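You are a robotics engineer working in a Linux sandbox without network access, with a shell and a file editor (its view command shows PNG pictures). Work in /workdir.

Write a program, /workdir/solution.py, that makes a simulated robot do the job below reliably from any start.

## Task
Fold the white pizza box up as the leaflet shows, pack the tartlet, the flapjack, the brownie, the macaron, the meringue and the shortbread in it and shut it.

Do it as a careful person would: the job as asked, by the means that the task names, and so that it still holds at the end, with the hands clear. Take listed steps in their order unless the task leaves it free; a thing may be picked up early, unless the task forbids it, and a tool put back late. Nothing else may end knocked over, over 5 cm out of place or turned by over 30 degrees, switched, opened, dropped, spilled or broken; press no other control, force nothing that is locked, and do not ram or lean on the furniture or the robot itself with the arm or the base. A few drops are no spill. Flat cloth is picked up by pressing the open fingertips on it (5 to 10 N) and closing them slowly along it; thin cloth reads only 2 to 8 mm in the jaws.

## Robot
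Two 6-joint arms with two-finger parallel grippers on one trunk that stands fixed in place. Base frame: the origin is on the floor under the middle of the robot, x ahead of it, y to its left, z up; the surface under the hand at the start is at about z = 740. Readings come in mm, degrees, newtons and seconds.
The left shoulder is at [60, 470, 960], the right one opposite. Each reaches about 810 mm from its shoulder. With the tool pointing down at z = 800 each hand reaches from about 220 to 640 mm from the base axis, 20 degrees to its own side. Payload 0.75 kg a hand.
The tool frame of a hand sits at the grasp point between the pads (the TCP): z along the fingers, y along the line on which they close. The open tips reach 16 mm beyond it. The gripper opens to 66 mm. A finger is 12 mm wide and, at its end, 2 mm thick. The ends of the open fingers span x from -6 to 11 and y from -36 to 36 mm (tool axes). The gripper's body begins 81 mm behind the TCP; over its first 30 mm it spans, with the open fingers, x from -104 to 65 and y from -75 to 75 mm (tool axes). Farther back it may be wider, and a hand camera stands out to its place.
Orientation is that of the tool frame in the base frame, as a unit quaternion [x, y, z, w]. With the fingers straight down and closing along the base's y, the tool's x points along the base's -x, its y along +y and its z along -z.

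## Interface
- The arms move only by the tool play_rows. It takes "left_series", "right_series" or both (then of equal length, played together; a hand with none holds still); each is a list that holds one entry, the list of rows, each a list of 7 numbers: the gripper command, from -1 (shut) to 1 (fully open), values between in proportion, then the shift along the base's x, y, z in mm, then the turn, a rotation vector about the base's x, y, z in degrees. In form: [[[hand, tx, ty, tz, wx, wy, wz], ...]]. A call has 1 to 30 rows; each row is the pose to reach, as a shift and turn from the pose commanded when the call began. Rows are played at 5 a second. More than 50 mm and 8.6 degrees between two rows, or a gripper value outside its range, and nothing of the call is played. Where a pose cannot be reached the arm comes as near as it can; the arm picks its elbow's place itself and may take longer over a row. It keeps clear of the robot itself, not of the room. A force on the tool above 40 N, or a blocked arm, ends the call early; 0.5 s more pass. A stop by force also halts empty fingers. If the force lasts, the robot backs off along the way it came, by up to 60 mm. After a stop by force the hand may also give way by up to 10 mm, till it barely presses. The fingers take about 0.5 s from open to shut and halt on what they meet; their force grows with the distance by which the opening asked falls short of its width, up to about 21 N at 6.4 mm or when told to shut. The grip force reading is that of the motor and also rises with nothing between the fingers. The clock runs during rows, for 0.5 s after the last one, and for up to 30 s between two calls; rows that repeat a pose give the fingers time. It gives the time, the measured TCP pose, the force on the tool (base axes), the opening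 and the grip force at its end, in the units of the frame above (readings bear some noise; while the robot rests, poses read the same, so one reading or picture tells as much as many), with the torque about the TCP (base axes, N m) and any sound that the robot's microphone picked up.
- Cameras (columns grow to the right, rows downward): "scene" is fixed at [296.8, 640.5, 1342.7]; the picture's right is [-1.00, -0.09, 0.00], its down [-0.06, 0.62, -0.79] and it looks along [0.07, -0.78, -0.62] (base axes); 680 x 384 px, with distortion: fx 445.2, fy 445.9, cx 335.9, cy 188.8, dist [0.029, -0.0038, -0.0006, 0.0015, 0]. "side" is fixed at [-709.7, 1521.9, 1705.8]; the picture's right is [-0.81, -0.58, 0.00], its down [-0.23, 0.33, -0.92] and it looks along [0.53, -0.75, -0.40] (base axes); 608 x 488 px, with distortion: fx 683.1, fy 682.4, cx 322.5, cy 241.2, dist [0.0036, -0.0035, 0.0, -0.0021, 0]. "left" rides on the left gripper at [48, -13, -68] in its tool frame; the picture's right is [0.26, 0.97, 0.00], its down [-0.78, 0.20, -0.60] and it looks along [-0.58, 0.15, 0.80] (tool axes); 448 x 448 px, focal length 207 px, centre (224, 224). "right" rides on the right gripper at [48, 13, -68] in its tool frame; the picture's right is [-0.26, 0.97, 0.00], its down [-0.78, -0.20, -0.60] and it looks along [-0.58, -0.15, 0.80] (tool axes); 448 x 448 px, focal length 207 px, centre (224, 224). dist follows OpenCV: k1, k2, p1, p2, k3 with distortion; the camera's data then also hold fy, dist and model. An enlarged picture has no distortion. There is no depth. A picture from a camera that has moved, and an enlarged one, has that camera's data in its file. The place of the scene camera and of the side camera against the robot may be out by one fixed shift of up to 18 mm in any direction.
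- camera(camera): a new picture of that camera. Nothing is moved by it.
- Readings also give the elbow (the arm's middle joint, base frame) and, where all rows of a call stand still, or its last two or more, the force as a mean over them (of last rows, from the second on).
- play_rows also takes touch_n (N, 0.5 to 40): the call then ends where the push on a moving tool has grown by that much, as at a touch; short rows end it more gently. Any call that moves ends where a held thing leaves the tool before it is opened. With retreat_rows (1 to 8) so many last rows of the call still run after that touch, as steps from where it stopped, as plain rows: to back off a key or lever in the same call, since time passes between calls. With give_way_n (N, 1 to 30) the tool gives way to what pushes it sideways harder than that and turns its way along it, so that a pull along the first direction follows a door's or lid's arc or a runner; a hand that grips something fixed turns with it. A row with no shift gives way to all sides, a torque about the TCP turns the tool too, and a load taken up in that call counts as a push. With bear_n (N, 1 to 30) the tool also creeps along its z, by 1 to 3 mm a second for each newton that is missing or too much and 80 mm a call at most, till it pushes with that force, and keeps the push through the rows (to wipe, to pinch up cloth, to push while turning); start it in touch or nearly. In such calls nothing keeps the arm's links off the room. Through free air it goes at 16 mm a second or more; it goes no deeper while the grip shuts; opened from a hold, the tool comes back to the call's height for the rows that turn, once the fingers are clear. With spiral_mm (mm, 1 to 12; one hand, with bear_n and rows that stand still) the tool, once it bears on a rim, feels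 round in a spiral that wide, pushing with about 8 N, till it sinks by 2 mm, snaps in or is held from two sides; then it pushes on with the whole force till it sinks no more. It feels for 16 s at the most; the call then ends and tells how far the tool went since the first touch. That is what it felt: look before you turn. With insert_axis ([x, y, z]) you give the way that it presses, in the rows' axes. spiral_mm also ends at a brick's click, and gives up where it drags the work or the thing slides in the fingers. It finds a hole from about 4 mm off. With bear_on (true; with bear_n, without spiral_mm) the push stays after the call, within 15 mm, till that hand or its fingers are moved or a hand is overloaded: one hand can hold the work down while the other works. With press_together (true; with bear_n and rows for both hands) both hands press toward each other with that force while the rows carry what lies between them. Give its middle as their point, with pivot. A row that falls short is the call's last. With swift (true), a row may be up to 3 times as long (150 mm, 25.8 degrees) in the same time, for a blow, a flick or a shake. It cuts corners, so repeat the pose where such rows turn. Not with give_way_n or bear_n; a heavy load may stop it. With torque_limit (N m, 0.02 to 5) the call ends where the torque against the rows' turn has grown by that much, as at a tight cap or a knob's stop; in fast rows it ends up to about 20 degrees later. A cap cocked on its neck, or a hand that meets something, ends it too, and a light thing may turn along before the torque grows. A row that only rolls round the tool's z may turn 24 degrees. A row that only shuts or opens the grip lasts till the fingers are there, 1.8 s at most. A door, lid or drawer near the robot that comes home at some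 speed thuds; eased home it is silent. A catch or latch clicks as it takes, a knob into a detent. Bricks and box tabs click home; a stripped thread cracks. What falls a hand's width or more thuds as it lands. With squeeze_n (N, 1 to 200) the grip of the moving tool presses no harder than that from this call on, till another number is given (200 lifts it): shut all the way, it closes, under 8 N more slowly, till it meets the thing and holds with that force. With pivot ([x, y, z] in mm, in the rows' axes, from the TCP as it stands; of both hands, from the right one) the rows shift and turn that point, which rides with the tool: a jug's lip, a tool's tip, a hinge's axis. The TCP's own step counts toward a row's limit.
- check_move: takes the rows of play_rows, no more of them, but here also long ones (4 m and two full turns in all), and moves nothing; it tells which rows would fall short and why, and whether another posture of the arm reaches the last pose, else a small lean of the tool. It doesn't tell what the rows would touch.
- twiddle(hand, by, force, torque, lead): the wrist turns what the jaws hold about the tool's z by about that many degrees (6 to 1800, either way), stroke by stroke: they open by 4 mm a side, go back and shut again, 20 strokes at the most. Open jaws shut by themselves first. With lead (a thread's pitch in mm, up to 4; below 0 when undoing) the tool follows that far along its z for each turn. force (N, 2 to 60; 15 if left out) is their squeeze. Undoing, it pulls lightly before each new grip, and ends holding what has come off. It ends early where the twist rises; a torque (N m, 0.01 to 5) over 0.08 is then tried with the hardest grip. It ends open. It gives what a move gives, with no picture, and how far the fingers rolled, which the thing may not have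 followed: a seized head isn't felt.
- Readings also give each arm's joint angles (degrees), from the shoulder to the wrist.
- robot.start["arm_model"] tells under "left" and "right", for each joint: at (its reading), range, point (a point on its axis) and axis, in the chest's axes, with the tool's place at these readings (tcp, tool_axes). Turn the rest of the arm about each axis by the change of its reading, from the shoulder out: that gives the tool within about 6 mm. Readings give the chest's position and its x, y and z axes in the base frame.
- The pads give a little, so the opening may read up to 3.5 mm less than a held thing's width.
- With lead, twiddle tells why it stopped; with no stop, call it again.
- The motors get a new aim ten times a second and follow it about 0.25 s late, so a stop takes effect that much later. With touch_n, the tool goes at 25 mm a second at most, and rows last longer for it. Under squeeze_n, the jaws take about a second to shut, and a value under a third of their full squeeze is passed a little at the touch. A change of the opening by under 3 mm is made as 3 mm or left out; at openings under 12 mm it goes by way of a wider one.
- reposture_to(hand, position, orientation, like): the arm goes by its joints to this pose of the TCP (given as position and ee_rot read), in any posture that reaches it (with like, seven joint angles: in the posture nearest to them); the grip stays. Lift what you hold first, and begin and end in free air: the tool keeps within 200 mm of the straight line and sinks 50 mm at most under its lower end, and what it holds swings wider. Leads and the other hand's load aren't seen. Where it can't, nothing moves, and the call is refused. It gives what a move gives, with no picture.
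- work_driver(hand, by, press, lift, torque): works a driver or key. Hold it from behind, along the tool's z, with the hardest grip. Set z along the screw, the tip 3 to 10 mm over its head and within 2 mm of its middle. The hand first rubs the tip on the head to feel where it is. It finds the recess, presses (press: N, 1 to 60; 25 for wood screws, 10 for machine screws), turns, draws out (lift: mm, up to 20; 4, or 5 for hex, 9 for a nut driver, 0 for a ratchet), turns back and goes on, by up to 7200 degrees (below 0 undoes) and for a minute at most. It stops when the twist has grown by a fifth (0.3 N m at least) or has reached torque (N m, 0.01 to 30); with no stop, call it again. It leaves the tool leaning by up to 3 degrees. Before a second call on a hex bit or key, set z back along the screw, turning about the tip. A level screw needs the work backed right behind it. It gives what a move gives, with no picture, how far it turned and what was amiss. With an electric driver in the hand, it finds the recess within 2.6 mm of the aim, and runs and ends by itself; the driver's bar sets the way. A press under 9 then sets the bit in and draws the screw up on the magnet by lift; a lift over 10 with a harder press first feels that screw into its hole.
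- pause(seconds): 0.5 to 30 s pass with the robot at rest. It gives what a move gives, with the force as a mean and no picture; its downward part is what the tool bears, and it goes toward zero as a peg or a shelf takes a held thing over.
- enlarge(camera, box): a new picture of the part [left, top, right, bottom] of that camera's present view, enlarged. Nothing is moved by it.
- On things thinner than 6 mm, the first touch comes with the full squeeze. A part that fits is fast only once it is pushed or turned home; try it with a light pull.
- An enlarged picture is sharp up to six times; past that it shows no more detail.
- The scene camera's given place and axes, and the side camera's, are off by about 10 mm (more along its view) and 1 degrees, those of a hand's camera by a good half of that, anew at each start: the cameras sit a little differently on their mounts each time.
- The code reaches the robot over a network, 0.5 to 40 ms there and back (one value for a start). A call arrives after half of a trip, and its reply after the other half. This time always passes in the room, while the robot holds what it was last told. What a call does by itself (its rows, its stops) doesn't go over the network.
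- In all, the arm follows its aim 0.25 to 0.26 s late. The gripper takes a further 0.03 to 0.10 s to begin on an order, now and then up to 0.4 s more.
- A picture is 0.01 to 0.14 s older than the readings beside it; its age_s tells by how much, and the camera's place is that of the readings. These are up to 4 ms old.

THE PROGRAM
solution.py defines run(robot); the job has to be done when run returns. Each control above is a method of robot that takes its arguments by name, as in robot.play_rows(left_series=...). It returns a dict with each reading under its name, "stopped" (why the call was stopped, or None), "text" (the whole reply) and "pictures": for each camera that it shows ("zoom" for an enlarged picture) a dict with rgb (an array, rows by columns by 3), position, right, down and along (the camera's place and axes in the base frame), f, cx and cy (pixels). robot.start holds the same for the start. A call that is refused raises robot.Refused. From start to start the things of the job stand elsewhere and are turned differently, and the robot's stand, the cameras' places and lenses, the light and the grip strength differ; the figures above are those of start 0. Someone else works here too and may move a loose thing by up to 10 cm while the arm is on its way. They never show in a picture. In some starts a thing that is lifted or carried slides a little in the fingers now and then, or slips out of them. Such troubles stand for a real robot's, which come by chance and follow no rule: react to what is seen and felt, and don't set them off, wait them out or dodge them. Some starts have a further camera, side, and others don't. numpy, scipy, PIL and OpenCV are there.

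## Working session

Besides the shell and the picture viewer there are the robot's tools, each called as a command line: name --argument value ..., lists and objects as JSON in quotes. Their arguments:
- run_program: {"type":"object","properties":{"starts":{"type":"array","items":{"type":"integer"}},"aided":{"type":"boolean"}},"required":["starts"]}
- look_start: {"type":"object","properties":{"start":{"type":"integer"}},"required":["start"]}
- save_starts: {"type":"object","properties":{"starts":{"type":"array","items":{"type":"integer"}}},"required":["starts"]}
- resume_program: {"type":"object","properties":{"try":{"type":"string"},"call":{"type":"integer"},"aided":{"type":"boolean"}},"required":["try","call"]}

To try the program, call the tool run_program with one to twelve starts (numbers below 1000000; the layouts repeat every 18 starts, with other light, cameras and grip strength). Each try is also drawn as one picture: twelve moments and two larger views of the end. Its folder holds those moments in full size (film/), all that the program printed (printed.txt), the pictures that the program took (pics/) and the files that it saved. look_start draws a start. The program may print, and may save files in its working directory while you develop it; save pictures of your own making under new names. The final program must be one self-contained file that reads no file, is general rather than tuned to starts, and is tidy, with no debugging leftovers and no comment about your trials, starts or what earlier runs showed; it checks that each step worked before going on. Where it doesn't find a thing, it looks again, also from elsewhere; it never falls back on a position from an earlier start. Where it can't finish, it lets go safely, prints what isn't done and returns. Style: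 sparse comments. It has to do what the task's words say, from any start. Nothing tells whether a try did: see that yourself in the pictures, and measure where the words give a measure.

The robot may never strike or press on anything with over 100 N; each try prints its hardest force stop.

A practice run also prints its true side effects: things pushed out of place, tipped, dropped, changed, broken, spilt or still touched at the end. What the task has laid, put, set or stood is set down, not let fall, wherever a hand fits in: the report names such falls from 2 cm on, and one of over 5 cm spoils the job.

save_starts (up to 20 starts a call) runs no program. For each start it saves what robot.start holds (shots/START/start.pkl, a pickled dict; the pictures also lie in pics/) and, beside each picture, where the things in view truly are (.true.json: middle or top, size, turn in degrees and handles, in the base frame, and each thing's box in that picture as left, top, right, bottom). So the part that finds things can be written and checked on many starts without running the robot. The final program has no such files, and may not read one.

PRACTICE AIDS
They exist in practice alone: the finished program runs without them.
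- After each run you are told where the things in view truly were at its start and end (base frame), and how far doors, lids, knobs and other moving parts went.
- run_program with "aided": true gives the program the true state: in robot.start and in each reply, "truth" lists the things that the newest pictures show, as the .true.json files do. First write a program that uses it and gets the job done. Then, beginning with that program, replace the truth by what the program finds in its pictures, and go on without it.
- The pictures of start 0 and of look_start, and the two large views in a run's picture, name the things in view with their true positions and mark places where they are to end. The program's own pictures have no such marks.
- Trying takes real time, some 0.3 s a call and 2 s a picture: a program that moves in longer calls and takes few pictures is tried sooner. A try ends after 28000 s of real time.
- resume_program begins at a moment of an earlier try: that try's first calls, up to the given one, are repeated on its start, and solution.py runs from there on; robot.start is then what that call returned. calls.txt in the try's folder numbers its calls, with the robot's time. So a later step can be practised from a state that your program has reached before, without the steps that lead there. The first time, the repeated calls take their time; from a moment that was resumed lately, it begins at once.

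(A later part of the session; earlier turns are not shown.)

run_program --starts '[118,110,153,154,146,148,150,151,155,158,160,147]' --aided true

```text
start 118: the program ran to its end; ended at 2220 s after 1578 calls; force stops 1, the hardest at 54 N; side effects: none; picture: runs/104_start118/film.png
truly, at the start (base frame, mm): white pizza box middle [267.0, -233.0, 741.0], turned 173.0 degrees; tartlet middle [441.0, -21.0, 753.0], turned 27.0 degrees; white pizza box inside top [267.0, -234.0, 743.0], turned 173.0 degrees; flapjack middle [516.0, 12.0, 753.0], turned 111.0 degrees; brownie middle [407.0, 58.0, 754.0], turned 18.0 degrees; macaron middle [483.0, 91.0, 754.0], turned 30.0 degrees; meringue middle [374.0, 138.0, 754.0], turned 116.0 degrees; shortbread middle [449.0, 170.0, 752.0], turned 109.0 degrees; white pizza box left side middle [392.0, -249.0, 741.0], turned to 0.0 degrees (shut 90.0, open 0.0); white pizza box left front ear middle [408.0, -117.0, 741.0], turned to -0.0 degrees (shut 90.0, open 0.0); small baking tray middle [445.0, 75.0, 744.0], turned 23.0 degrees; white pizza box front wall middle [283.0, -103.0, 741.0], turned to -0.0 degrees (shut 90.0, open 0.0); white pizza box wall top middle [287.0, -76.0, 741.0], turned to 0.0 degrees (shut 90.0, open 0.0); box leaflet middle [602.0, -333.0, 873.0], turned -88.0 degrees; white pizza box inner wall middle [290.0, -49.0, 741.0], turned to 0.0 degrees (shut 90.0, open 0.0); white pizza box left back ear middle [375.0, -378.0, 741.0], turned to 0.0 degrees (shut 90.0, open 0.0)
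truly, at the end (base frame, mm): white pizza box middle [320.0, -161.0, 741.0], turned -163.0 degrees; tartlet middle [451.0, -13.0, 753.0], turned 28.0 degrees; white pizza box inside top [321.0, -163.0, 743.0], turned -163.0 degrees; flapjack middle [526.0, 20.0, 753.0], turned 112.0 degrees; brownie middle [417.0, 66.0, 754.0], turned 19.0 degrees; macaron middle [492.0, 98.0, 754.0], turned 31.0 degrees; meringue middle [382.0, 144.0, 754.0], turned 117.0 degrees; shortbread middle [457.0, 177.0, 752.0], turned 110.0 degrees; white pizza box lid middle [397.0, -406.0, 741.0], turned to -0.0 degrees (shut 90.0, open 0.0); white pizza box lid flap middle [428.0, -507.0, 761.0], turned to 75.4 degrees (shut 90.0, open 0.0); white pizza box right lid wing middle [287.0, -443.0, 742.0], turned to 0.8 degrees (shut 90.0, open 0.0); white pizza box left lid wing middle [488.0, -381.0, 760.0], turned to 97.9 degrees (shut 90.0, open 0.0); white pizza box right back ear middle [281.0, -285.0, 765.0], turned to 81.6 degrees (shut 90.0, open 0.0); white pizza box back wall middle [359.0, -286.0, 741.0], turned to 0.0 degrees (shut 90.0, open 0.0); white pizza box left back ear middle [423.0, -241.0, 765.0], turned to 82.1 degrees (shut 90.0, open 0.0); box leaflet middle [635.0, -334.0, 873.0], turned -89.0 degrees
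truly, parts that move: white pizza box left side turns from 90 (shut) to 0 (open) degrees: 0 at the start, 0 to 146.7 on the way, 90.8 at the end; white pizza box left front ear turns from 90 (shut) to 0 (open) degrees: -0 at the start, -24.4 to 139.8 on the way, 89.6 at the end; white pizza box front wall turns from 90 (shut) to 0 (open) degrees: -0 at the start, -0 to 91 on the way, 89.5 at the end; white pizza box wall top turns from 90 (shut) to 0 (open) degrees: 0 at the start, 0 to 97.8 on the way, 81.3 at the end; white pizza box inner wall turns from 90 (shut) to 0 (open) degrees: 0 at the start, -1.6 to 110.7 on the way, 97.7 at the end; white pizza box left back ear turns from 90 (shut) to 0 (open) degrees: 0 at the start, -24.9 to 144.7 on the way, 82.1 at the end; white pizza box back wall turns from 90 (shut) to 0 (open) degrees: -0 at the start, -1 to 6.7 on the way, 0 at the end; white pizza box right side turns from 90 (shut) to 0 (open) degrees: 0 at the start, 0 to 145.1 on the way, 91 at the end
1578 crease the wings and the flap d(needs_of(flaps) or wishes)
    ~~~~~~~~~^^^^^^^^^^^^^^^^^^^^^^^^^^^
  File "solution.py", line 1538, in fold
    raise Failed(f'the {name} would not stay folded')
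<run_path>.Failed: the near wing would not stay folded

start 110: the program ran to its end; ended at 1627 s after 1080 calls; force stops 0; side effects: none; picture: runs/104_start110/film.png
truly, at the start (base frame, mm): white pizza box middle [505.0, -363.0, 741.0], turned 153.0 degrees; tartlet middle [656.0, 103.0, 753.0], turned 128.0 degrees; white pizza box inside top [504.0, -364.0, 743.0], turned 153.0 degrees; flapjack middle [610.0, 171.0, 753.0], turned -148.0 degrees; brownie middle [585.0, 54.0, 754.0], turned 119.0 degrees; macaron middle [539.0, 122.0, 754.0], turned 131.0 degrees; meringue middle [514.0, 6.0, 754.0], turned -143.0 degrees; shortbread middle [468.0, 74.0, 752.0], turned -150.0 degrees; white pizza box right front ear middle [452.0, -188.0, 741.0], turned to -0.0 degrees (shut 90.0, open 0.0); white pizza box right side middle [393.0, -306.0, 741.0], turned to 0.0 degrees (shut 90.0, open 0.0); white pizza box front wall middle [564.0, -246.0, 741.0], turned to -0.0 degrees (shut 90.0, open 0.0); white pizza box wall top middle [576.0, -221.0, 741.0], turned to 0.0 degrees (shut 90.0, open 0.0); white pizza box inner wall middle [588.0, -197.0, 741.0], turned to 0.0 degrees (shut 90.0, open 0.0); white pizza box right back ear middle [335.0, -423.0, 741.0], turned to 0.0 degrees (shut 90.0, open 0.0); white pizza box back wall middle [447.0, -480.0, 741.0], turned to -0.0 degrees (shut 90.0, open 0.0); white pizza box left front ear middle [677.0, -300.0, 741.0], turned to -0.0 degrees (shut 90.0, open 0.0)
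truly, at the end (base frame, mm): white pizza box middle [414.0, -232.0, 741.0], turned -161.0 degrees; tartlet middle [460.0, -226.0, 752.0], turned 91.0 degrees; white pizza box inside top [415.0, -234.0, 743.0], turned -161.0 degrees; flapjack middle [402.0, -261.0, 752.0], turned 106.0 degrees; brownie middle [352.0, -191.0, 753.0], turned 110.0 degrees; macaron middle [436.0, -164.0, 753.0], turned 96.0 degrees; meringue middle [411.0, -206.0, 753.0], turned -161.0 degrees; shortbread middle [355.0, -261.0, 751.0], turned 109.0 degrees; white pizza box right lid wing middle [324.0, -266.0, 773.0], turned to 92.8 degrees (shut 90.0, open 0.0); white pizza box back wall middle [449.0, -334.0, 766.0], turned to 87.9 degrees (shut 90.0, open 0.0); white pizza box right side middle [318.0, -265.0, 766.0], turned to 89.5 degrees (shut 90.0, open 0.0); white pizza box lid middle [416.0, -238.0, 792.0], turned to 90.8 degrees (shut 90.0, open 0.0); white pizza box left back ear middle [518.0, -303.0, 766.0], turned to 94.7 degrees (shut 90.0, open 0.0); white pizza box right front ear middle [312.0, -158.0, 766.0], turned to 89.6 degrees (shut 90.0, open 0.0)
truly, parts that move: white pizza box right front ear turns from 90 (shut) to 0 (open) degrees: -0 at the start, -24.6 to 141.6 on the way, 89.6 at the end; white pizza box right side turns from 90 (shut) to 0 (open) degrees: 0 at the start, 0 to 146.9 on the way, 89.5 at the end; white pizza box front wall turns from 90 (shut) to 0 (open) degrees: -0 at the start, -0.1 to 92.2 on the way, 89.5 at the end; white pizza box wall top turns from 90 (shut) to 0 (open) degrees: 0 at the start, 0 to 97.4 on the way, 81.4 at the end; white pizza box inner wall turns from 90 (shut) to 0 (open) degrees: 0 at the start, -1.5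 to 110.7 on the way, 97.6 at the end; white pizza box right back ear turns from 90 (shut) to 0 (open) degrees: 0 at the start, -25 to 160.6 on the way, 94.6 at the end; white pizza box back wall turns from 90 (shut) to 0 (open) degrees: -0 at the start, -0.3 to 90.7 on the way, 87.9 at the end; white pizza box left front ear turns from 90 (shut) to 0 (open) degrees: -0 at the start, -18.1 to 137.3 on the way, 89.6 at the end
#1080 end {'nfea': 89.6, 'nwa': 89.5, 'front': 89.5, 'rim': 81.4, 'inner': 97.6, 'nbea': 94.6, 'back': 87.9, 'ffea': 89.6, 'lid': 90.8, 'nwi': 92.8, 'fbea': 94.7, 'fwi': 96.3, 'fwa': 88.8, 'flap': 88.7}

start 153: the program ran to its end; ended at 1666 s after 1127 calls; force stops 2, the hardest at 40 N; side effects: none; picture: runs/104_start153/film.png
truly, at the start (base frame, mm): white pizza box middle [438.0, -298.0, 741.0], turned -166.0 degrees; tartlet middle [529.0, 70.0, 753.0], turned 108.0 degrees; white pizza box inside top [438.0, -299.0, 743.0], turned -166.0 degrees; flapjack middle [510.0, 149.0, 753.0], turned -168.0 degrees; brownie middle [446.0, 49.0, 754.0], turned 99.0 degrees; macaron middle [426.0, 128.0, 754.0], turned 111.0 degrees; meringue middle [363.0, 28.0, 754.0], turned -163.0 degrees; shortbread middle [343.0, 107.0, 752.0], turned -170.0 degrees; small baking tray middle [436.0, 89.0, 744.0], turned 104.0 degrees; white pizza box inner wall middle [393.0, -118.0, 741.0], turned to 0.0 degrees (shut 90.0, open 0.0); white pizza box wall top middle [400.0, -144.0, 741.0], turned to 0.0 degrees (shut 90.0, open 0.0); white pizza box right front ear middle [284.0, -199.0, 741.0], turned to -0.0 degrees (shut 90.0, open 0.0); white pizza box front wall middle [406.0, -171.0, 741.0], turned to -0.0 degrees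 (shut 90.0, open 0.0); white pizza box right side middle [316.0, -328.0, 741.0], turned to 0.0 degrees (shut 90.0, open 0.0); white pizza box left front ear middle [528.0, -139.0, 741.0], turned to -0.0 degrees (shut 90.0, open 0.0); white pizza box left side middle [560.0, -268.0, 741.0], turned to 0.0 degrees (shut 90.0, open 0.0)
truly, at the end (base frame, mm): white pizza box middle [411.0, -165.0, 741.0], turned -173.0 degrees; tartlet middle [457.0, -191.0, 752.0], turned 43.0 degrees; white pizza box inside top [411.0, -166.0, 743.0], turned -173.0 degrees; flapjack middle [362.0, -172.0, 752.0], turned 97.0 degrees; brownie middle [356.0, -115.0, 753.0], turned 98.0 degrees; macaron middle [416.0, -102.0, 753.0], turned 75.0 degrees; meringue middle [411.0, -166.0, 753.0], turned 133.0 degrees; shortbread middle [464.0, -108.0, 751.0], turned 97.0 degrees; white pizza box right back ear middle [349.0, -274.0, 766.0], turned to 95.8 degrees (shut 90.0, open 0.0); white pizza box back wall middle [425.0, -271.0, 766.0], turned to 88.7 degrees (shut 90.0, open 0.0); small baking tray middle [436.0, 89.0, 744.0], turned 104.0 degrees; white pizza box left back ear middle [498.0, -253.0, 766.0], turned to 99.8 degrees (shut 90.0, open 0.0); white pizza box right lid wing middle [317.0, -179.0, 770.0], turned to 94.4 degrees (shut 90.0, open 0.0); white pizza box lid middle [412.0, -171.0, 789.0], turned to 91.6 degrees (shut 90.0, open 0.0); white pizza box right side middle [310.0, -177.0, 766.0], turned to 89.6 degrees (shut 90.0, open 0.0)
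truly, parts that move: white pizza box inner wall turns from 90 (shut) to 0 (open) degrees: 0 at the start, -0.1 to 110.6 on the way, 97.4 at the end; white pizza box wall top turns from 90 (shut) to 0 (open) degrees: 0 at the start, -0.1 to 97.4 on the way, 81.6 at the end; white pizza box right front ear turns from 90 (shut) to 0 (open) degrees: -0 at the start, -37.7 to 145.9 on the way, 89.6 at the end; white pizza box front wall turns from 90 (shut) to 0 (open) degrees: -0 at the start, -0 to 90.7 on the way, 89.5 at the end; white pizza box right side turns from 90 (shut) to 0 (open) degrees: 0 at the start, 0 to 151.1 on the way, 89.6 at the end; white pizza box left front ear turns from 90 (shut) to 0 (open) degrees: -0 at the start, -22.5 to 141.5 on the way, 89.6 at the end; white pizza box left side turns from 90 (shut) to 0 (open) degrees: 0 at the start, 0 to 146 on the way, 88.8 at the end; white pizza box back wall turns from 90 (shut) to 0 (open) degrees: -0 at the start, -0.4 to 90.7 on the way, 88.7 at the end
#1127 end {'inner': 97.4, 'rim': 81.6, 'nfea': 89.6, 'front': 89.5, 'nwa': 89.6, 'ffea': 89.6, 'fwa': 88.8, 'back': 88.7, 'nbea': 95.8, 'lid': 91.6, 'nwi': 94.4, 'fbea': 99.8, 'flap': 88.4, 'fwi': 97.3}

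start 154: the program ran to its end; ended at 3742 s after 2606 calls; force stops 8, the hardest at 47 N; side effects: none; picture: runs/104_start154/film.png
truly, at the start (base frame, mm): white pizza box middle [267.0, -233.0, 741.0], turned 173.0 degrees; tartlet middle [441.0, -21.0, 753.0], turned 27.0 degrees; white pizza box inside top [267.0, -234.0, 743.0], turned 173.0 degrees; flapjack middle [516.0, 12.0, 753.0], turned 111.0 degrees; brownie middle [407.0, 58.0, 754.0], turned 18.0 degrees; macaron middle [483.0, 91.0, 754.0], turned 30.0 degrees; meringue middle [374.0, 138.0, 754.0], turned 116.0 degrees; shortbread middle [449.0, 170.0, 752.0], turned 109.0 degrees; small baking tray middle [445.0, 75.0, 744.0], turned 23.0 degrees; white pizza box front wall middle [283.0, -103.0, 741.0], turned to -0.0 degrees (shut 90.0, open 0.0); white pizza box wall top middle [287.0, -76.0, 741.0], turned to 0.0 degrees (shut 90.0, open 0.0); white pizza box inner wall middle [290.0, -49.0, 741.0], turned to 0.0 degrees (shut 90.0, open 0.0); white pizza box left front ear middle [408.0, -117.0, 741.0], turned to -0.0 degrees (shut 90.0, open 0.0); white pizza box right front ear middle [159.0, -85.0, 741.0], turned to -0.0 degrees (shut 90.0, open 0.0); white pizza box left side middle [392.0, -249.0, 741.0], turned to 0.0 degrees (shut 90.0, open 0.0); white pizza box right side middle [142.0, -217.0, 741.0], turned to 0.0 degrees (shut 90.0, open 0.0)
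truly, at the end (base frame, mm): white pizza box middle [330.0, -174.0, 742.0], turned -162.0 degrees; tartlet middle [461.0, -5.0, 753.0], turned 28.0 degrees; white pizza box inside top [331.0, -176.0, 743.0], turned -162.0 degrees; flapjack middle [535.0, 28.0, 753.0], turned 112.0 degrees; brownie middle [425.0, 73.0, 754.0], turned 20.0 degrees; macaron middle [499.0, 106.0, 754.0], turned 31.0 degrees; meringue middle [390.0, 150.0, 754.0], turned 118.0 degrees; shortbread middle [464.0, 185.0, 752.0], turned 111.0 degrees; white pizza box lid middle [408.0, -419.0, 741.0], turned to 0.1 degrees (shut 90.0, open 0.0); white pizza box lid flap middle [439.0, -519.0, 761.0], turned to 80.2 degrees (shut 90.0, open 0.0); white pizza box right lid wing middle [298.0, -457.0, 742.0], turned to 0.2 degrees (shut 90.0, open 0.0); white pizza box left lid wing middle [498.0, -393.0, 760.0], turned to 98.7 degrees (shut 90.0, open 0.0); white pizza box back wall middle [370.0, -299.0, 742.0], turned to -0.1 degrees (shut 90.0, open 0.0); white pizza box right back ear middle [291.0, -295.0, 765.0], turned to 90.1 degrees (shut 90.0, open 0.0); white pizza box left back ear middle [433.0, -252.0, 765.0], turned to 86.3 degrees (shut 90.0, open 0.0); box leaflet middle [631.0, -333.0, 873.0], turned -92.0 degrees
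truly, parts that move: white pizza box front wall turns from 90 (shut) to 0 (open) degrees: -0 at the start, -0 to 90.9 on the way, 89.5 at the end; white pizza box wall top turns from 90 (shut) to 0 (open) degrees: 0 at the start, -0.2 to 97.6 on the way, 80.8 at the end; white pizza box inner wall turns from 90 (shut) to 0 (open) degrees: 0 at the start, -1.6 to 110.6 on the way, 98.3 at the end; white pizza box left front ear turns from 90 (shut) to 0 (open) degrees: -0 at the start, -17.1 to 142.9 on the way, 89.6 at the end; white pizza box right front ear turns from 90 (shut) to 0 (open) degrees: -0 at the start, -45.6 to 152.4 on the way, 89.6 at the end; white pizza box left side turns from 90 (shut) to 0 (open) degrees: 0 at the start, 0 to 143.8 on the way, 90.8 at the end; white pizza box right side turns from 90 (shut) to 0 (open) degrees: 0 at the start, 0 to 153.2 on the way, 90.9 at the end; white pizza box back wall turns from 90 (shut) to 0 (open) degrees: -0 at the start, -0.9 to 2.5 on the way, -0.1 at the end
2606 crease the wings and the flap d(needs_of(flaps) or wishes)
    ~~~~~~~~~^^^^^^^^^^^^^^^^^^^^^^^^^^^
  File "solution.py", line 1538, in fold
    raise Failed(f'the {name} would not stay folded')
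<run_path>.Failed: the near wing would not stay folded

start 146: the program ran to its end; ended at 1561 s after 1037 calls; force stops 0; side effects: none; picture: runs/104_start146/film.png
truly, at the start (base frame, mm): white pizza box middle [505.0, -362.0, 741.0], turned 153.0 degrees; tartlet middle [656.0, 103.0, 753.0], turned 128.0 degrees; white pizza box inside top [504.0, -364.0, 743.0], turned 153.0 degrees; flapjack middle [610.0, 171.0, 753.0], turned -148.0 degrees; brownie middle [585.0, 55.0, 754.0], turned 119.0 degrees; macaron middle [539.0, 123.0, 754.0], turned 131.0 degrees; meringue middle [514.0, 7.0, 754.0], turned -143.0 degrees; shortbread middle [468.0, 75.0, 752.0], turned -150.0 degrees; white pizza box right side middle [393.0, -306.0, 741.0], turned to 0.0 degrees (shut 90.0, open 0.0); white pizza box right front ear middle [452.0, -188.0, 741.0], turned to -0.0 degrees (shut 90.0, open 0.0); white pizza box right back ear middle [335.0, -423.0, 741.0], turned to 0.0 degrees (shut 90.0, open 0.0); white pizza box front wall middle [564.0, -245.0, 741.0], turned to -0.0 degrees (shut 90.0, open 0.0); white pizza box wall top middle [576.0, -221.0, 741.0], turned to 0.0 degrees (shut 90.0, open 0.0); small baking tray middle [562.0, 89.0, 744.0], turned 124.0 degrees; white pizza box inner wall middle [588.0, -197.0, 741.0], turned to 0.0 degrees (shut 90.0, open 0.0); white pizza box back wall middle [447.0, -479.0, 741.0], turned to -0.0 degrees (shut 90.0, open 0.0)
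truly, at the end (base frame, mm): white pizza box middle [385.0, -191.0, 741.0], turned -173.0 degrees; tartlet middle [419.0, -197.0, 752.0], turned 91.0 degrees; white pizza box inside top [385.0, -192.0, 743.0], turned -173.0 degrees; flapjack middle [337.0, -206.0, 752.0], turned 97.0 degrees; brownie middle [334.0, -139.0, 753.0], turned 96.0 degrees; macaron middle [421.0, -132.0, 753.0], turned 78.0 degrees; meringue middle [381.0, -163.0, 753.0], turned -149.0 degrees; shortbread middle [394.0, -254.0, 751.0], turned 172.0 degrees; white pizza box right back ear middle [322.0, -302.0, 766.0], turned to 89.6 degrees (shut 90.0, open 0.0); white pizza box back wall middle [397.0, -298.0, 766.0], turned to 87.5 degrees (shut 90.0, open 0.0); white pizza box left back ear middle [471.0, -285.0, 766.0], turned to 89.4 degrees (shut 90.0, open 0.0); white pizza box right lid wing middle [290.0, -206.0, 767.0], turned to 92.5 degrees (shut 90.0, open 0.0); white pizza box lid middle [386.0, -198.0, 786.0], turned to 94.3 degrees (shut 90.0, open 0.0); white pizza box right side middle [284.0, -202.0, 766.0], turned to 89.6 degrees (shut 90.0, open 0.0)
truly, parts that move: white pizza box right side turns from 90 (shut) to 0 (open) degrees: 0 at the start, 0 to 151.5 on the way, 89.6 at the end; white pizza box right front ear turns from 90 (shut) to 0 (open) degrees: -0 at the start, -39.2 to 143.2 on the way, 89.6 at the end; white pizza box right back ear turns from 90 (shut) to 0 (open) degrees: 0 at the start, -39.7 to 154.3 on the way, 89.6 at the end; white pizza box front wall turns from 90 (shut) to 0 (open) degrees: -0 at the start, -0 to 90.8 on the way, 89.5 at the end; white pizza box wall top turns from 90 (shut) to 0 (open) degrees: 0 at the start, -0.1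 to 98.2 on the way, 80.6 at the end; white pizza box inner wall turns from 90 (shut) to 0 (open) degrees: 0 at the start, -1.7 to 117.6 on the way, 98.4 at the end; white pizza box back wall turns from 90 (shut) to 0 (open) degrees: -0 at the start, -0.9 to 90.5 on the way, 87.5 at the end; white pizza box right lid wing turns from 90 (shut) to 0 (open) degrees: 0 at the start, 0 to 158.4 on the way, 92.5 at the end
#1037 end {'nwa': 89.6, 'nfea': 89.6, 'nbea': 89.6, 'front': 89.5, 'rim': 80.6, 'inner': 98.4, 'back': 87.5, 'nwi': 92.5, 'lid': 94.3, 'fbea': 89.4, 'fwi': 98.2, 'fwa': 89.6, 'ffea': 89.6, 'flap': 85.5}

start 148: the program ran to its end; ended at 1628 s after 1094 calls; force stops 1, the hardest at 40 N; side effects: none; picture: runs/104_start148/film.png
truly, at the start (base frame, mm): white pizza box middle [429.0, -202.0, 741.0], turned -169.0 degrees; tartlet middle [378.0, 247.0, 753.0], turned -175.0 degrees; white pizza box inside top [429.0, -204.0, 743.0], turned -169.0 degrees; flapjack middle [296.0, 246.0, 753.0], turned -91.0 degrees; brownie middle [379.0, 161.0, 754.0], turned 176.0 degrees; macaron middle [297.0, 160.0, 754.0], turned -172.0 degrees; meringue middle [380.0, 75.0, 754.0], turned -86.0 degrees; shortbread middle [298.0, 74.0, 752.0], turned -93.0 degrees; small baking tray middle [338.0, 160.0, 744.0], turned -179.0 degrees; white pizza box right front ear middle [281.0, -95.0, 741.0], turned to -0.0 degrees (shut 90.0, open 0.0); white pizza box wall top middle [399.0, -47.0, 741.0], turned to 0.0 degrees (shut 90.0, open 0.0); white pizza box front wall middle [404.0, -74.0, 741.0], turned to -0.0 degrees (shut 90.0, open 0.0); white pizza box inner wall middle [394.0, -20.0, 741.0], turned to 0.0 degrees (shut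 90.0, open 0.0); white pizza box right side middle [305.0, -225.0, 741.0], turned to 0.0 degrees (shut 90.0, open 0.0); white pizza box left front ear middle [527.0, -49.0, 741.0], turned to -0.0 degrees (shut 90.0, open 0.0); white pizza box right back ear middle [329.0, -353.0, 741.0], turned to 0.0 degrees (shut 90.0, open 0.0)
truly, at the end (base frame, mm): white pizza box middle [311.0, -90.0, 741.0], turned 180.0 degrees; tartlet middle [359.0, -120.0, 752.0], turned -176.0 degrees; white pizza box inside top [311.0, -92.0, 743.0], turned 180.0 degrees; flapjack middle [290.0, -143.0, 752.0], turned -89.0 degrees; brownie middle [273.0, -32.0, 753.0], turned 91.0 degrees; macaron middle [358.0, -37.0, 753.0], turned 157.0 degrees; meringue middle [268.0, -83.0, 753.0], turned -133.0 degrees; shortbread middle [321.0, -74.0, 751.0], turned -90.0 degrees; white pizza box lid middle [311.0, -189.0, 876.0], turned to 55.8 degrees (shut 90.0, open 0.0); white pizza box lid flap middle [311.0, -133.0, 974.0], turned to 59.3 degrees (shut 90.0, open 0.0); small baking tray middle [338.0, 160.0, 744.0], turned -180.0 degrees; white pizza box right lid wing middle [195.0, -183.0, 878.0], turned to 10.1 degrees (shut 90.0, open 0.0); white pizza box left lid wing middle [405.0, -170.0, 872.0], turned to 99.2 degrees (shut 90.0, open 0.0); white pizza box back wall middle [310.0, -211.0, 761.0], turned to 54.9 degrees (shut 90.0, open 0.0); white pizza box left back ear middle [386.0, -195.0, 766.0], turned to 88.2 degrees (shut 90.0, open 0.0); white pizza box wall top middle [312.0, 13.0, 790.0], turned to 82.8 degrees (shut 90.0, open 0.0)
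truly, parts that move: white pizza box right front ear turns from 90 (shut) to 0 (open) degrees: -0 at the start, -23.6 to 147.9 on the way, 89.9 at the end; white pizza box wall top turns from 90 (shut) to 0 (open) degrees: 0 at the start, -0.1 to 97.3 on the way, 82.8 at the end; white pizza box front wall turns from 90 (shut) to 0 (open) degrees: -0 at the start, -0 to 91.1 on the way, 89.5 at the end; white pizza box inner wall turns from 90 (shut) to 0 (open) degrees: 0 at the start, -1.6 to 110.7 on the way, 96.3 at the end; white pizza box right side turns from 90 (shut) to 0 (open) degrees: 0 at the start, 0 to 146.5 on the way, 88.7 at the end; white pizza box left front ear turns from 90 (shut) to 0 (open) degrees: -0 at the start, -24.2 to 141.6 on the way, 89.6 at the end; white pizza box right back ear turns from 90 (shut) to 0 (open) degrees: 0 at the start, -24 to 164 on the way, 97.1 at the end; white pizza box back wall turns from 90 (shut) to 0 (open) degrees: -0 at the start, -0.9 to 91.2 on the way, 54.9 at the end
#1094 end {'nfea': 89.9, 'rim': 82.8, 'front': 89.5, 'inner': 96.3, 'nwa': 88.7, 'ffea': 89.6, 'nbea': 97.1, 'back': 54.9, 'lid': 55.8, 'nwi': 10.1, 'fbea': 88.2, 'fwa': 88.9, 'fwi': 99.2, 'flap': 59.3}

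start 150: the program ran to its end; ended at 1635 s after 1117 calls; force stops 0; side effects: none; picture: runs/104_start150/film.png
truly, at the start (base frame, mm): white pizza box middle [337.0, -252.0, 741.0], turned -171.0 degrees; tartlet middle [569.0, 24.0, 753.0], turned 81.0 degrees; white pizza box inside top [338.0, -254.0, 743.0], turned -171.0 degrees; flapjack middle [587.0, 104.0, 753.0], turned 165.0 degrees; brownie middle [485.0, 43.0, 754.0], turned 72.0 degrees; macaron middle [503.0, 123.0, 754.0], turned 84.0 degrees; meringue middle [401.0, 62.0, 754.0], turned 170.0 degrees; shortbread middle [419.0, 142.0, 752.0], turned 163.0 degrees; white pizza box front wall middle [317.0, -123.0, 741.0], turned to -0.0 degrees (shut 90.0, open 0.0); white pizza box wall top middle [313.0, -96.0, 741.0], turned to 0.0 degrees (shut 90.0, open 0.0); white pizza box inner wall middle [309.0, -69.0, 741.0], turned to 0.0 degrees (shut 90.0, open 0.0); white pizza box left front ear middle [441.0, -102.0, 741.0], turned to -0.0 degrees (shut 90.0, open 0.0); white pizza box right front ear middle [193.0, -140.0, 741.0], turned to -0.0 degrees (shut 90.0, open 0.0); white pizza box left side middle [461.0, -233.0, 741.0], turned to 0.0 degrees (shut 90.0, open 0.0); small baking tray middle [494.0, 83.0, 744.0], turned 77.0 degrees; white pizza box right side middle [213.0, -271.0, 741.0], turned to 0.0 degrees (shut 90.0, open 0.0)
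truly, at the end (base frame, mm): white pizza box middle [306.0, -99.0, 741.0], turned 174.0 degrees; tartlet middle [350.0, -134.0, 752.0], turned 56.0 degrees; white pizza box inside top [306.0, -100.0, 743.0], turned 174.0 degrees; flapjack middle [277.0, -143.0, 752.0], turned 84.0 degrees; brownie middle [268.0, -37.0, 753.0], turned -5.0 degrees; macaron middle [357.0, -50.0, 753.0], turned 28.0 degrees; meringue middle [261.0, -86.0, 753.0], turned 101.0 degrees; shortbread middle [314.0, -85.0, 751.0], turned 83.0 degrees; white pizza box back wall middle [294.0, -206.0, 766.0], turned to 87.5 degrees (shut 90.0, open 0.0); white pizza box left back ear middle [369.0, -209.0, 765.0], turned to 89.4 degrees (shut 90.0, open 0.0); white pizza box wall top middle [317.0, 4.0, 790.0], turned to 81.2 degrees (shut 90.0, open 0.0); white pizza box right back ear middle [221.0, -194.0, 765.0], turned to 89.5 degrees (shut 90.0, open 0.0); box leaflet middle [643.0, -337.0, 873.0], turned -96.0 degrees; white pizza box front wall middle [317.0, 8.0, 766.0], turned to 89.5 degrees (shut 90.0, open 0.0); small baking tray middle [496.0, 94.0, 744.0], turned 73.0 degrees; white pizza box right front ear middle [245.0, 12.0, 765.0], turned to 89.6 degrees (shut 90.0, open 0.0)
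truly, parts that move: white pizza box front wall turns from 90 (shut) to 0 (open) degrees: -0 at the start, -0 to 90.7 on the way, 89.5 at the end; white pizza box wall top turns from 90 (shut) to 0 (open) degrees: 0 at the start, -0.1 to 97.5 on the way, 81.2 at the end; white pizza box inner wall turns from 90 (shut) to 0 (open) degrees: 0 at the start, -1.6 to 110.4 on the way, 97.9 at the end; white pizza box left front ear turns from 90 (shut) to 0 (open) degrees: -0 at the start, -15.7 to 140.9 on the way, 89.6 at the end; white pizza box right front ear turns from 90 (shut) to 0 (open) degrees: -0 at the start, -44.2 to 146.8 on the way, 89.6 at the end; white pizza box left side turns from 90 (shut) to 0 (open) degrees: 0 at the start, 0 to 143.3 on the way, 90.2 at the end; white pizza box right side turns from 90 (shut) to 0 (open) degrees: 0 at the start, 0 to 152.9 on the way, 91.3 at the end; white pizza box back wall turns from 90 (shut) to 0 (open) degrees: -0 at the start, -1.6 to 90.5 on the way, 87.5 at the end
#1117 end {'front': 89.5, 'rim': 81.2, 'inner': 97.9, 'ffea': 89.6, 'nfea': 89.6, 'fwa': 90.2, 'nwa': 91.3, 'back': 87.5, 'nbea': 89.5, 'lid': 94.3, 'fbea': 89.4, 'nwi': 93.2, 'flap': 85.4, 'fwi': 98.2}

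start 151: the program ran to its end; ended at 1525 s after 991 calls; force stops 0; side effects: none; picture: runs/104_start151/film.png
truly, at the start (base frame, mm): white pizza box middle [376.0, -209.0, 741.0], turned -160.0 degrees; tartlet middle [419.0, 268.0, 753.0], turned -154.0 degrees; white pizza box inside top [377.0, -210.0, 743.0], turned -160.0 degrees; flapjack middle [343.0, 237.0, 753.0], turned -70.0 degrees; brownie middle [452.0, 188.0, 754.0], turned -163.0 degrees; macaron middle [376.0, 157.0, 754.0], turned -151.0 degrees; meringue middle [484.0, 109.0, 754.0], turned -65.0 degrees; shortbread middle [409.0, 78.0, 752.0], turned -72.0 degrees; white pizza box front wall middle [332.0, -86.0, 741.0], turned to -0.0 degrees (shut 90.0, open 0.0); white pizza box wall top middle [323.0, -60.0, 741.0], turned to -0.0 degrees (shut 90.0, open 0.0); white pizza box inner wall middle [314.0, -35.0, 741.0], turned to -0.0 degrees (shut 90.0, open 0.0); small baking tray middle [414.0, 173.0, 744.0], turned -158.0 degrees; white pizza box right front ear middle [214.0, -126.0, 742.0], turned to -0.0 degrees (shut 90.0, open 0.0); white pizza box left front ear middle [450.0, -42.0, 741.0], turned to 0.0 degrees (shut 90.0, open 0.0); white pizza box right side middle [258.0, -251.0, 741.0], turned to -0.0 degrees (shut 90.0, open 0.0); white pizza box left side middle [495.0, -166.0, 741.0], turned to 0.0 degrees (shut 90.0, open 0.0)
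truly, at the end (base frame, mm): white pizza box middle [348.0, -120.0, 741.0], turned 168.0 degrees; tartlet middle [388.0, -160.0, 752.0], turned 135.0 degrees; white pizza box inside top [347.0, -121.0, 743.0], turned 168.0 degrees; flapjack middle [311.0, -165.0, 752.0], turned -102.0 degrees; brownie middle [315.0, -56.0, 753.0], turned 170.0 degrees; macaron middle [403.0, -75.0, 753.0], turned 154.0 degrees; meringue middle [304.0, -103.0, 753.0], turned -137.0 degrees; shortbread middle [354.0, -107.0, 751.0], turned -102.0 degrees; small baking tray middle [414.0, 173.0, 744.0], turned -158.0 degrees; white pizza box back wall middle [325.0, -225.0, 766.0], turned to 87.5 degrees (shut 90.0, open 0.0); white pizza box left back ear middle [399.0, -237.0, 766.0], turned to 89.4 degrees (shut 90.0, open 0.0); white pizza box right back ear middle [253.0, -205.0, 766.0], turned to 89.4 degrees (shut 90.0, open 0.0); white pizza box right front ear middle [299.0, -3.0, 766.0], turned to 89.6 degrees (shut 90.0, open 0.0); white pizza box wall top middle [370.0, -19.0, 790.0], turned to 81.9 degrees (shut 90.0, open 0.0)
truly, parts that move: white pizza box front wall turns from 90 (shut) to 0 (open) degrees: -0 at the start, -0 to 90.6 on the way, 89.5 at the end; white pizza box wall top turns from 90 (shut) to 0 (open) degrees: -0 at the start, -0 to 97.8 on the way, 81.9 at the end; white pizza box inner wall turns from 90 (shut) to 0 (open) degrees: -0 at the start, -1.3 to 110.8 on the way, 97.1 at the end; white pizza box right front ear turns from 90 (shut) to 0 (open) degrees: -0 at the start, -36.4 to 145.4 on the way, 89.6 at the end; white pizza box left front ear turns from 90 (shut) to 0 (open) degrees: 0 at the start, -30.2 to 145.3 on the way, 89.6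 at the end; white pizza box right side turns from 90 (shut) to 0 (open) degrees: -0 at the start, -0 to 150.7 on the way, 89.7 at the end; white pizza box left side turns from 90 (shut) to 0 (open) degrees: 0 at the start, 0 to 148.9 on the way, 89.6 at the end; white pizza box back wall turns from 90 (shut) to 0 (open) degrees: 0 at the start, -0.3 to 90.5 on the way, 87.5 at the end
#991 end {'front': 89.5, 'rim': 81.9, 'inner': 97.1, 'nfea': 89.6, 'ffea': 89.6, 'nwa': 89.7, 'fwa': 89.6, 'back': 87.5, 'nbea': 89.4, 'lid': 94.3, 'fbea': 89.4, 'nwi': 94.6, 'fwi': 98.2, 'flap': 85.4}

start 155: the program ran to its end; ended at 1672 s after 1094 calls; force stops 0; side effects: none; picture: runs/104_start155/film.png
truly, at the start (base frame, mm): white pizza box middle [422.0, -127.0, 741.0], turned -170.0 degrees; tartlet middle [345.0, 218.0, 753.0], turned -16.0 degrees; white pizza box inside top [422.0, -129.0, 743.0], turned -170.0 degrees; flapjack middle [421.0, 189.0, 753.0], turned 68.0 degrees; brownie middle [375.0, 299.0, 754.0], turned -25.0 degrees; macaron middle [451.0, 270.0, 754.0], turned -13.0 degrees; meringue middle [405.0, 379.0, 754.0], turned 73.0 degrees; shortbread middle [482.0, 350.0, 752.0], turned 66.0 degrees; white pizza box right front ear middle [276.0, -18.0, 741.0], turned to -0.0 degrees (shut 90.0, open 0.0); white pizza box front wall middle [400.0, 2.0, 741.0], turned to -0.0 degrees (shut 90.0, open 0.0); white pizza box wall top middle [396.0, 29.0, 741.0], turned to 0.0 degrees (shut 90.0, open 0.0); white pizza box inner wall middle [391.0, 55.0, 741.0], turned to 0.0 degrees (shut 90.0, open 0.0); white pizza box right side middle [298.0, -148.0, 741.0], turned to 0.0 degrees (shut 90.0, open 0.0); small baking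 tray middle [413.0, 284.0, 744.0], turned -20.0 degrees; white pizza box left front ear middle [524.0, 24.0, 741.0], turned to -0.0 degrees (shut 90.0, open 0.0); white pizza box right back ear middle [320.0, -277.0, 741.0], turned to 0.0 degrees (shut 90.0, open 0.0)
truly, at the end (base frame, mm): white pizza box middle [352.0, 0.0, 741.0], turned 176.0 degrees; tartlet middle [397.0, -34.0, 752.0], turned -18.0 degrees; white pizza box inside top [352.0, -2.0, 743.0], turned 176.0 degrees; flapjack middle [325.0, -48.0, 752.0], turned 86.0 degrees; brownie middle [311.0, 57.0, 753.0], turned -94.0 degrees; macaron middle [401.0, 47.0, 753.0], turned -77.0 degrees; meringue middle [302.0, 6.0, 753.0], turned -5.0 degrees; shortbread middle [357.0, 14.0, 751.0], turned -94.0 degrees; small baking tray middle [413.0, 283.0, 744.0], turned -20.0 degrees; white pizza box wall top middle [360.0, 103.0, 790.0], turned to 80.9 degrees (shut 90.0, open 0.0); white pizza box right front ear middle [287.0, 109.0, 766.0], turned to 89.6 degrees (shut 90.0, open 0.0); white pizza box front wall middle [360.0, 106.0, 766.0], turned to 89.5 degrees (shut 90.0, open 0.0); white pizza box inner wall middle [359.0, 99.0, 767.0], turned to 98.2 degrees (shut 90.0, open 0.0); white pizza box lid flap middle [359.0, 95.0, 763.0], turned to 85.4 degrees (shut 90.0, open 0.0); white pizza box left front ear middle [432.0, 98.0, 766.0], turned to 89.6 degrees (shut 90.0, open 0.0); white pizza box lid middle [351.0, -7.0, 786.0], turned to 94.3 degrees (shut 90.0, open 0.0)
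truly, parts that move: white pizza box right front ear turns from 90 (shut) to 0 (open) degrees: -0 at the start, -21.4 to 145.7 on the way, 89.6 at the end; white pizza box front wall turns from 90 (shut) to 0 (open) degrees: -0 at the start, -0 to 91.1 on the way, 89.5 at the end; white pizza box wall top turns from 90 (shut) to 0 (open) degrees: 0 at the start, -0.1 to 97.2 on the way, 80.9 at the end; white pizza box inner wall turns from 90 (shut) to 0 (open) degrees: 0 at the start, -1.6 to 110.5 on the way, 98.2 at the end; white pizza box right side turns from 90 (shut) to 0 (open) degrees: 0 at the start, 0 to 145.7 on the way, 90.1 at the end; white pizza box left front ear turns from 90 (shut) to 0 (open) degrees: -0 at the start, -24.8 to 143.4 on the way, 89.6 at the end; white pizza box right back ear turns from 90 (shut) to 0 (open) degrees: 0 at the start, -21.7 to 160.8 on the way, 89.4 at the end; white pizza box back wall turns from 90 (shut) to 0 (open) degrees: -0 at the start, -0.4 to 90.7 on the way, 87.5 at the end
#1094 end {'nfea': 89.6, 'front': 89.5, 'rim': 80.9, 'inner': 98.2, 'nwa': 90.1, 'ffea': 89.6, 'nbea': 89.4, 'back': 87.5, 'lid': 94.3, 'nwi': 93.9, 'fbea': 89.5, 'fwa': 88.8, 'fwi': 98.8, 'flap': 85.4}

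start 158: the program ran to its end; ended at 1550 s after 1056 calls; force stops 0; side effects: none; picture: runs/104_start158/film.png
truly, at the start (base frame, mm): white pizza box middle [384.0, -169.0, 741.0], turned -176.0 degrees; tartlet middle [348.0, 98.0, 753.0], turned 14.0 degrees; white pizza box inside top [384.0, -171.0, 743.0], turned -176.0 degrees; flapjack middle [429.0, 112.0, 753.0], turned 98.0 degrees; brownie middle [333.0, 183.0, 754.0], turned 5.0 degrees; macaron middle [414.0, 197.0, 754.0], turned 17.0 degrees; meringue middle [319.0, 267.0, 754.0], turned 103.0 degrees; shortbread middle [399.0, 281.0, 752.0], turned 96.0 degrees; white pizza box front wall middle [376.0, -39.0, 741.0], turned to -0.0 degrees (shut 90.0, open 0.0); white pizza box wall top middle [374.0, -11.0, 741.0], turned to 0.0 degrees (shut 90.0, open 0.0); white pizza box inner wall middle [372.0, 15.0, 741.0], turned to 0.0 degrees (shut 90.0, open 0.0); small baking tray middle [374.0, 190.0, 744.0], turned 10.0 degrees; white pizza box right front ear middle [250.0, -45.0, 741.0], turned to -0.0 degrees (shut 90.0, open 0.0); white pizza box right side middle [259.0, -177.0, 741.0], turned to 0.0 degrees (shut 90.0, open 0.0); white pizza box left front ear middle [501.0, -29.0, 741.0], turned to -0.0 degrees (shut 90.0, open 0.0); white pizza box left side middle [509.0, -161.0, 741.0], turned to 0.0 degrees (shut 90.0, open 0.0)
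truly, at the end (base frame, mm): white pizza box middle [358.0, -105.0, 741.0], turned 179.0 degrees; tartlet middle [406.0, -137.0, 752.0], turned 30.0 degrees; flapjack middle [333.0, -155.0, 752.0], turned 89.0 degrees; brownie middle [315.0, -48.0, 753.0], turned -1.0 degrees; macaron middle [403.0, -53.0, 753.0], turned -29.0 degrees; meringue middle [310.0, -100.0, 753.0], turned 57.0 degrees; shortbread middle [361.0, -87.0, 751.0], turned 89.0 degrees; small baking tray middle [374.0, 190.0, 744.0], turned 10.0 degrees; white pizza box back wall middle [357.0, -212.0, 766.0], turned to 88.0 degrees (shut 90.0, open 0.0); white pizza box right back ear middle [282.0, -207.0, 766.0], turned to 89.4 degrees (shut 90.0, open 0.0); white pizza box wall top middle [359.0, -1.0, 790.0], turned to 81.3 degrees (shut 90.0, open 0.0); white pizza box left back ear middle [431.0, -209.0, 766.0], turned to 89.4 degrees (shut 90.0, open 0.0); white pizza box right front ear middle [287.0, 0.0, 766.0], turned to 89.6 degrees (shut 90.0, open 0.0); white pizza box front wall middle [359.0, 2.0, 766.0], turned to 89.5 degrees (shut 90.0, open 0.0); white pizza box inner wall middle [359.0, -5.0, 767.0], turned to 97.8 degrees (shut 90.0, open 0.0)
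truly, parts that move: white pizza box front wall turns from 90 (shut) to 0 (open) degrees: -0 at the start, -0 to 91.3 on the way, 89.5 at the end; white pizza box wall top turns from 90 (shut) to 0 (open) degrees: 0 at the start, 0 to 97.6 on the way, 81.3 at the end; white pizza box inner wall turns from 90 (shut) to 0 (open) degrees: 0 at the start, -1.6 to 110.4 on the way, 97.8 at the end; white pizza box right front ear turns from 90 (shut) to 0 (open) degrees: -0 at the start, -13.4 to 146.3 on the way, 89.6 at the end; white pizza box right side turns from 90 (shut) to 0 (open) degrees: 0 at the start, 0 to 141 on the way, 89.2 at the end; white pizza box left front ear turns from 90 (shut) to 0 (open) degrees: -0 at the start, -24.2 to 145.1 on the way, 89.6 at the end; white pizza box left side turns from 90 (shut) to 0 (open) degrees: 0 at the start, 0 to 146.4 on the way, 88.9 at the end; white pizza box back wall turns from 90 (shut) to 0 (open) degrees: -0 at the start, -0.1 to 90.5 on the way, 88 at the end
#1056 end {'front': 89.5, 'rim': 81.3, 'inner': 97.8, 'nfea': 89.6, 'nwa': 89.2, 'ffea': 89.6, 'fwa': 88.9, 'back': 88.0, 'nbea': 89.4, 'lid': 93.8, 'fbea': 89.4, 'nwi': 94.5, 'fwi': 98.1, 'flap': 86.0}

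start 160: the program ran to its end; ended at 1752 s after 1185 calls; force stops 1, the hardest at 42 N; side effects: none; picture: runs/104_start160/film.png
truly, at the start (base frame, mm): white pizza box middle [380.0, -226.0, 741.0], turned -178.0 degrees; tartlet middle [435.0, 226.0, 753.0], turned 172.0 degrees; white pizza box inside top [380.0, -228.0, 743.0], turned -178.0 degrees; flapjack middle [355.0, 242.0, 753.0], turned -104.0 degrees; brownie middle [417.0, 141.0, 754.0], turned 163.0 degrees; macaron middle [337.0, 158.0, 754.0], turned 175.0 degrees; meringue middle [400.0, 57.0, 754.0], turned -99.0 degrees; shortbread middle [319.0, 74.0, 752.0], turned -106.0 degrees; small baking tray middle [377.0, 150.0, 744.0], turned 168.0 degrees; white pizza box right front ear middle [249.0, -98.0, 741.0], turned to -0.0 degrees (shut 90.0, open 0.0); white pizza box front wall middle [375.0, -95.0, 741.0], turned to -0.0 degrees (shut 90.0, open 0.0); white pizza box wall top middle [374.0, -68.0, 741.0], turned to 0.0 degrees (shut 90.0, open 0.0); white pizza box inner wall middle [373.0, -41.0, 741.0], turned to 0.0 degrees (shut 90.0, open 0.0); white pizza box right side middle [254.0, -231.0, 741.0], turned to 0.0 degrees (shut 90.0, open 0.0); white pizza box left front ear middle [500.0, -89.0, 741.0], turned to -0.0 degrees (shut 90.0, open 0.0); white pizza box right back ear middle [259.0, -361.0, 741.0], turned to 0.0 degrees (shut 90.0, open 0.0)
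truly, at the end (base frame, mm): white pizza box middle [353.0, -118.0, 741.0], turned 167.0 degrees; tartlet middle [391.0, -157.0, 752.0], turned 114.0 degrees; white pizza box inside top [353.0, -120.0, 743.0], turned 167.0 degrees; flapjack middle [318.0, -165.0, 752.0], turned -104.0 degrees; brownie middle [319.0, -54.0, 753.0], turned 77.0 degrees; macaron middle [406.0, -77.0, 753.0], turned 133.0 degrees; meringue middle [307.0, -103.0, 753.0], turned -142.0 degrees; shortbread middle [365.0, -106.0, 751.0], turned -103.0 degrees; small baking tray middle [377.0, 150.0, 744.0], turned 168.0 degrees; white pizza box back wall middle [329.0, -223.0, 766.0], turned to 87.6 degrees (shut 90.0, open 0.0); white pizza box left back ear middle [403.0, -236.0, 766.0], turned to 89.4 degrees (shut 90.0, open 0.0); white pizza box right back ear middle [257.0, -203.0, 766.0], turned to 89.4 degrees (shut 90.0, open 0.0); box leaflet middle [661.0, -344.0, 873.0], turned -91.0 degrees; white pizza box right front ear middle [305.0, -2.0, 766.0], turned to 89.6 degrees (shut 90.0, open 0.0); white pizza box wall top middle [376.0, -18.0, 790.0], turned to 79.5 degrees (shut 90.0, open 0.0)
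truly, parts that move: white pizza box right front ear turns from 90 (shut) to 0 (open) degrees: -0 at the start, -26.1 to 144.6 on the way, 89.6 at the end; white pizza box front wall turns from 90 (shut) to 0 (open) degrees: -0 at the start, -0 to 91.6 on the way, 89.5 at the end; white pizza box wall top turns from 90 (shut) to 0 (open) degrees: 0 at the start, -0.1 to 85.8 on the way, 79.5 at the end; white pizza box inner wall turns from 90 (shut) to 0 (open) degrees: 0 at the start, -1.6 to 110.7 on the way, 99.5 at the end; white pizza box right side turns from 90 (shut) to 0 (open) degrees: 0 at the start, 0 to 147.4 on the way, 89.5 at the end; white pizza box left front ear turns from 90 (shut) to 0 (open) degrees: -0 at the start, -23.8 to 138.5 on the way, 89.6 at the end; white pizza box right back ear turns from 90 (shut) to 0 (open) degrees: 0 at the start, -26.5 to 153.2 on the way, 89.4 at the end; white pizza box back wall turns from 90 (shut) to 0 (open) degrees: -0 at the start, -0.3 to 90.5 on the way, 87.6 at the end
#1185 end {'nfea': 89.6, 'front': 89.5, 'rim': 79.5, 'inner': 99.5, 'nwa': 89.5, 'ffea': 89.6, 'nbea': 89.4, 'back': 87.6, 'fbea': 89.4, 'lid': 94.2, 'fwa': 89.5, 'nwi': 101.5, 'fwi': 96.4, 'flap': 85.6}

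start 147: the program ran to its end; ended at 1526 s after 1039 calls; force stops 0; side effects: none; picture: runs/104_start147/film.png
truly, at the start (base frame, mm): white pizza box middle [457.0, -161.0, 741.0], turned 172.0 degrees; tartlet middle [670.0, 144.0, 753.0], turned 84.0 degrees; white pizza box inside top [457.0, -162.0, 743.0], turned 172.0 degrees; flapjack middle [684.0, 225.0, 753.0], turned 168.0 degrees; brownie middle [586.0, 159.0, 754.0], turned 75.0 degrees; macaron middle [599.0, 240.0, 754.0], turned 87.0 degrees; meringue middle [501.0, 173.0, 754.0], turned 173.0 degrees; shortbread middle [515.0, 254.0, 752.0], turned 166.0 degrees; white pizza box right side middle [333.0, -143.0, 741.0], turned to 0.0 degrees (shut 90.0, open 0.0); white pizza box right front ear middle [351.0, -12.0, 741.0], turned to -0.0 degrees (shut 90.0, open 0.0); white pizza box front wall middle [475.0, -31.0, 741.0], turned to -0.0 degrees (shut 90.0, open 0.0); white pizza box wall top middle [479.0, -4.0, 741.0], turned to 0.0 degrees (shut 90.0, open 0.0); white pizza box right back ear middle [315.0, -272.0, 741.0], turned to 0.0 degrees (shut 90.0, open 0.0); white pizza box inner wall middle [483.0, 22.0, 741.0], turned to 0.0 degrees (shut 90.0, open 0.0); white pizza box back wall middle [439.0, -290.0, 741.0], turned to -0.0 degrees (shut 90.0, open 0.0); white pizza box left side middle [582.0, -178.0, 741.0], turned to 0.0 degrees (shut 90.0, open 0.0)
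truly, at the end (base frame, mm): white pizza box middle [358.0, -4.0, 741.0], turned 167.0 degrees; tartlet middle [394.0, -39.0, 752.0], turned 41.0 degrees; white pizza box inside top [357.0, -6.0, 743.0], turned 167.0 degrees; flapjack middle [326.0, -41.0, 752.0], turned 77.0 degrees; brownie middle [325.0, 61.0, 753.0], turned -13.0 degrees; macaron middle [412.0, 38.0, 753.0], turned 15.0 degrees; meringue middle [308.0, 14.0, 753.0], turned 101.0 degrees; shortbread middle [367.0, 6.0, 760.0], turned 76.0 degrees; white pizza box right front ear middle [310.0, 113.0, 766.0], turned to 89.6 degrees (shut 90.0, open 0.0); white pizza box wall top middle [381.0, 96.0, 790.0], turned to 81.0 degrees (shut 90.0, open 0.0); white pizza box front wall middle [382.0, 100.0, 766.0], turned to 89.5 degrees (shut 90.0, open 0.0); white pizza box inner wall middle [380.0, 93.0, 767.0], turned to 98.1 degrees (shut 90.0, open 0.0); white pizza box lid flap middle [379.0, 88.0, 763.0], turned to 85.4 degrees (shut 90.0, open 0.0); white pizza box left front ear middle [451.0, 80.0, 766.0], turned to 89.6 degrees (shut 90.0, open 0.0); white pizza box right side middle [259.0, 18.0, 766.0], turned to 89.6 degrees (shut 90.0, open 0.0); white pizza box right lid wing middle [264.0, 13.0, 767.0], turned to 94.8 degrees (shut 90.0, open 0.0)
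truly, parts that move: white pizza box right side turns from 90 (shut) to 0 (open) degrees: 0 at the start, 0 to 153.9 on the way, 89.6 at the end; white pizza box right front ear turns from 90 (shut) to 0 (open) degrees: -0 at the start, -47.5 to 150.8 on the way, 89.6 at the end; white pizza box front wall turns from 90 (shut) to 0 (open) degrees: -0 at the start, -0.1 to 90.6 on the way, 89.5 at the end; white pizza box wall top turns from 90 (shut) to 0 (open) degrees: 0 at the start, -0.1 to 97.2 on the way, 81 at the end; white pizza box right back ear turns from 90 (shut) to 0 (open) degrees: 0 at the start, -47.9 to 153.9 on the way, 89.4 at the end; white pizza box inner wall turns from 90 (shut) to 0 (open) degrees: 0 at the start, -1.6 to 110.2 on the way, 98.1 at the end; white pizza box back wall turns from 90 (shut) to 0 (open) degrees: -0 at the start, -0.2 to 90.5 on the way, 87.5 at the end; white pizza box left side turns from 90 (shut) to 0 (open) degrees: 0 at the start, 0 to 145.2 on the way, 89.6 at the end
#1039 end {'nwa': 89.6, 'nfea': 89.6, 'front': 89.5, 'rim': 81.0, 'nbea': 89.4, 'inner': 98.1, 'back': 87.5, 'fwa': 89.6, 'lid': 94.4, 'nwi': 94.8, 'fbea': 89.4, 'fwi': 92.0, 'ffea': 89.6, 'flap': 85.4}
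```

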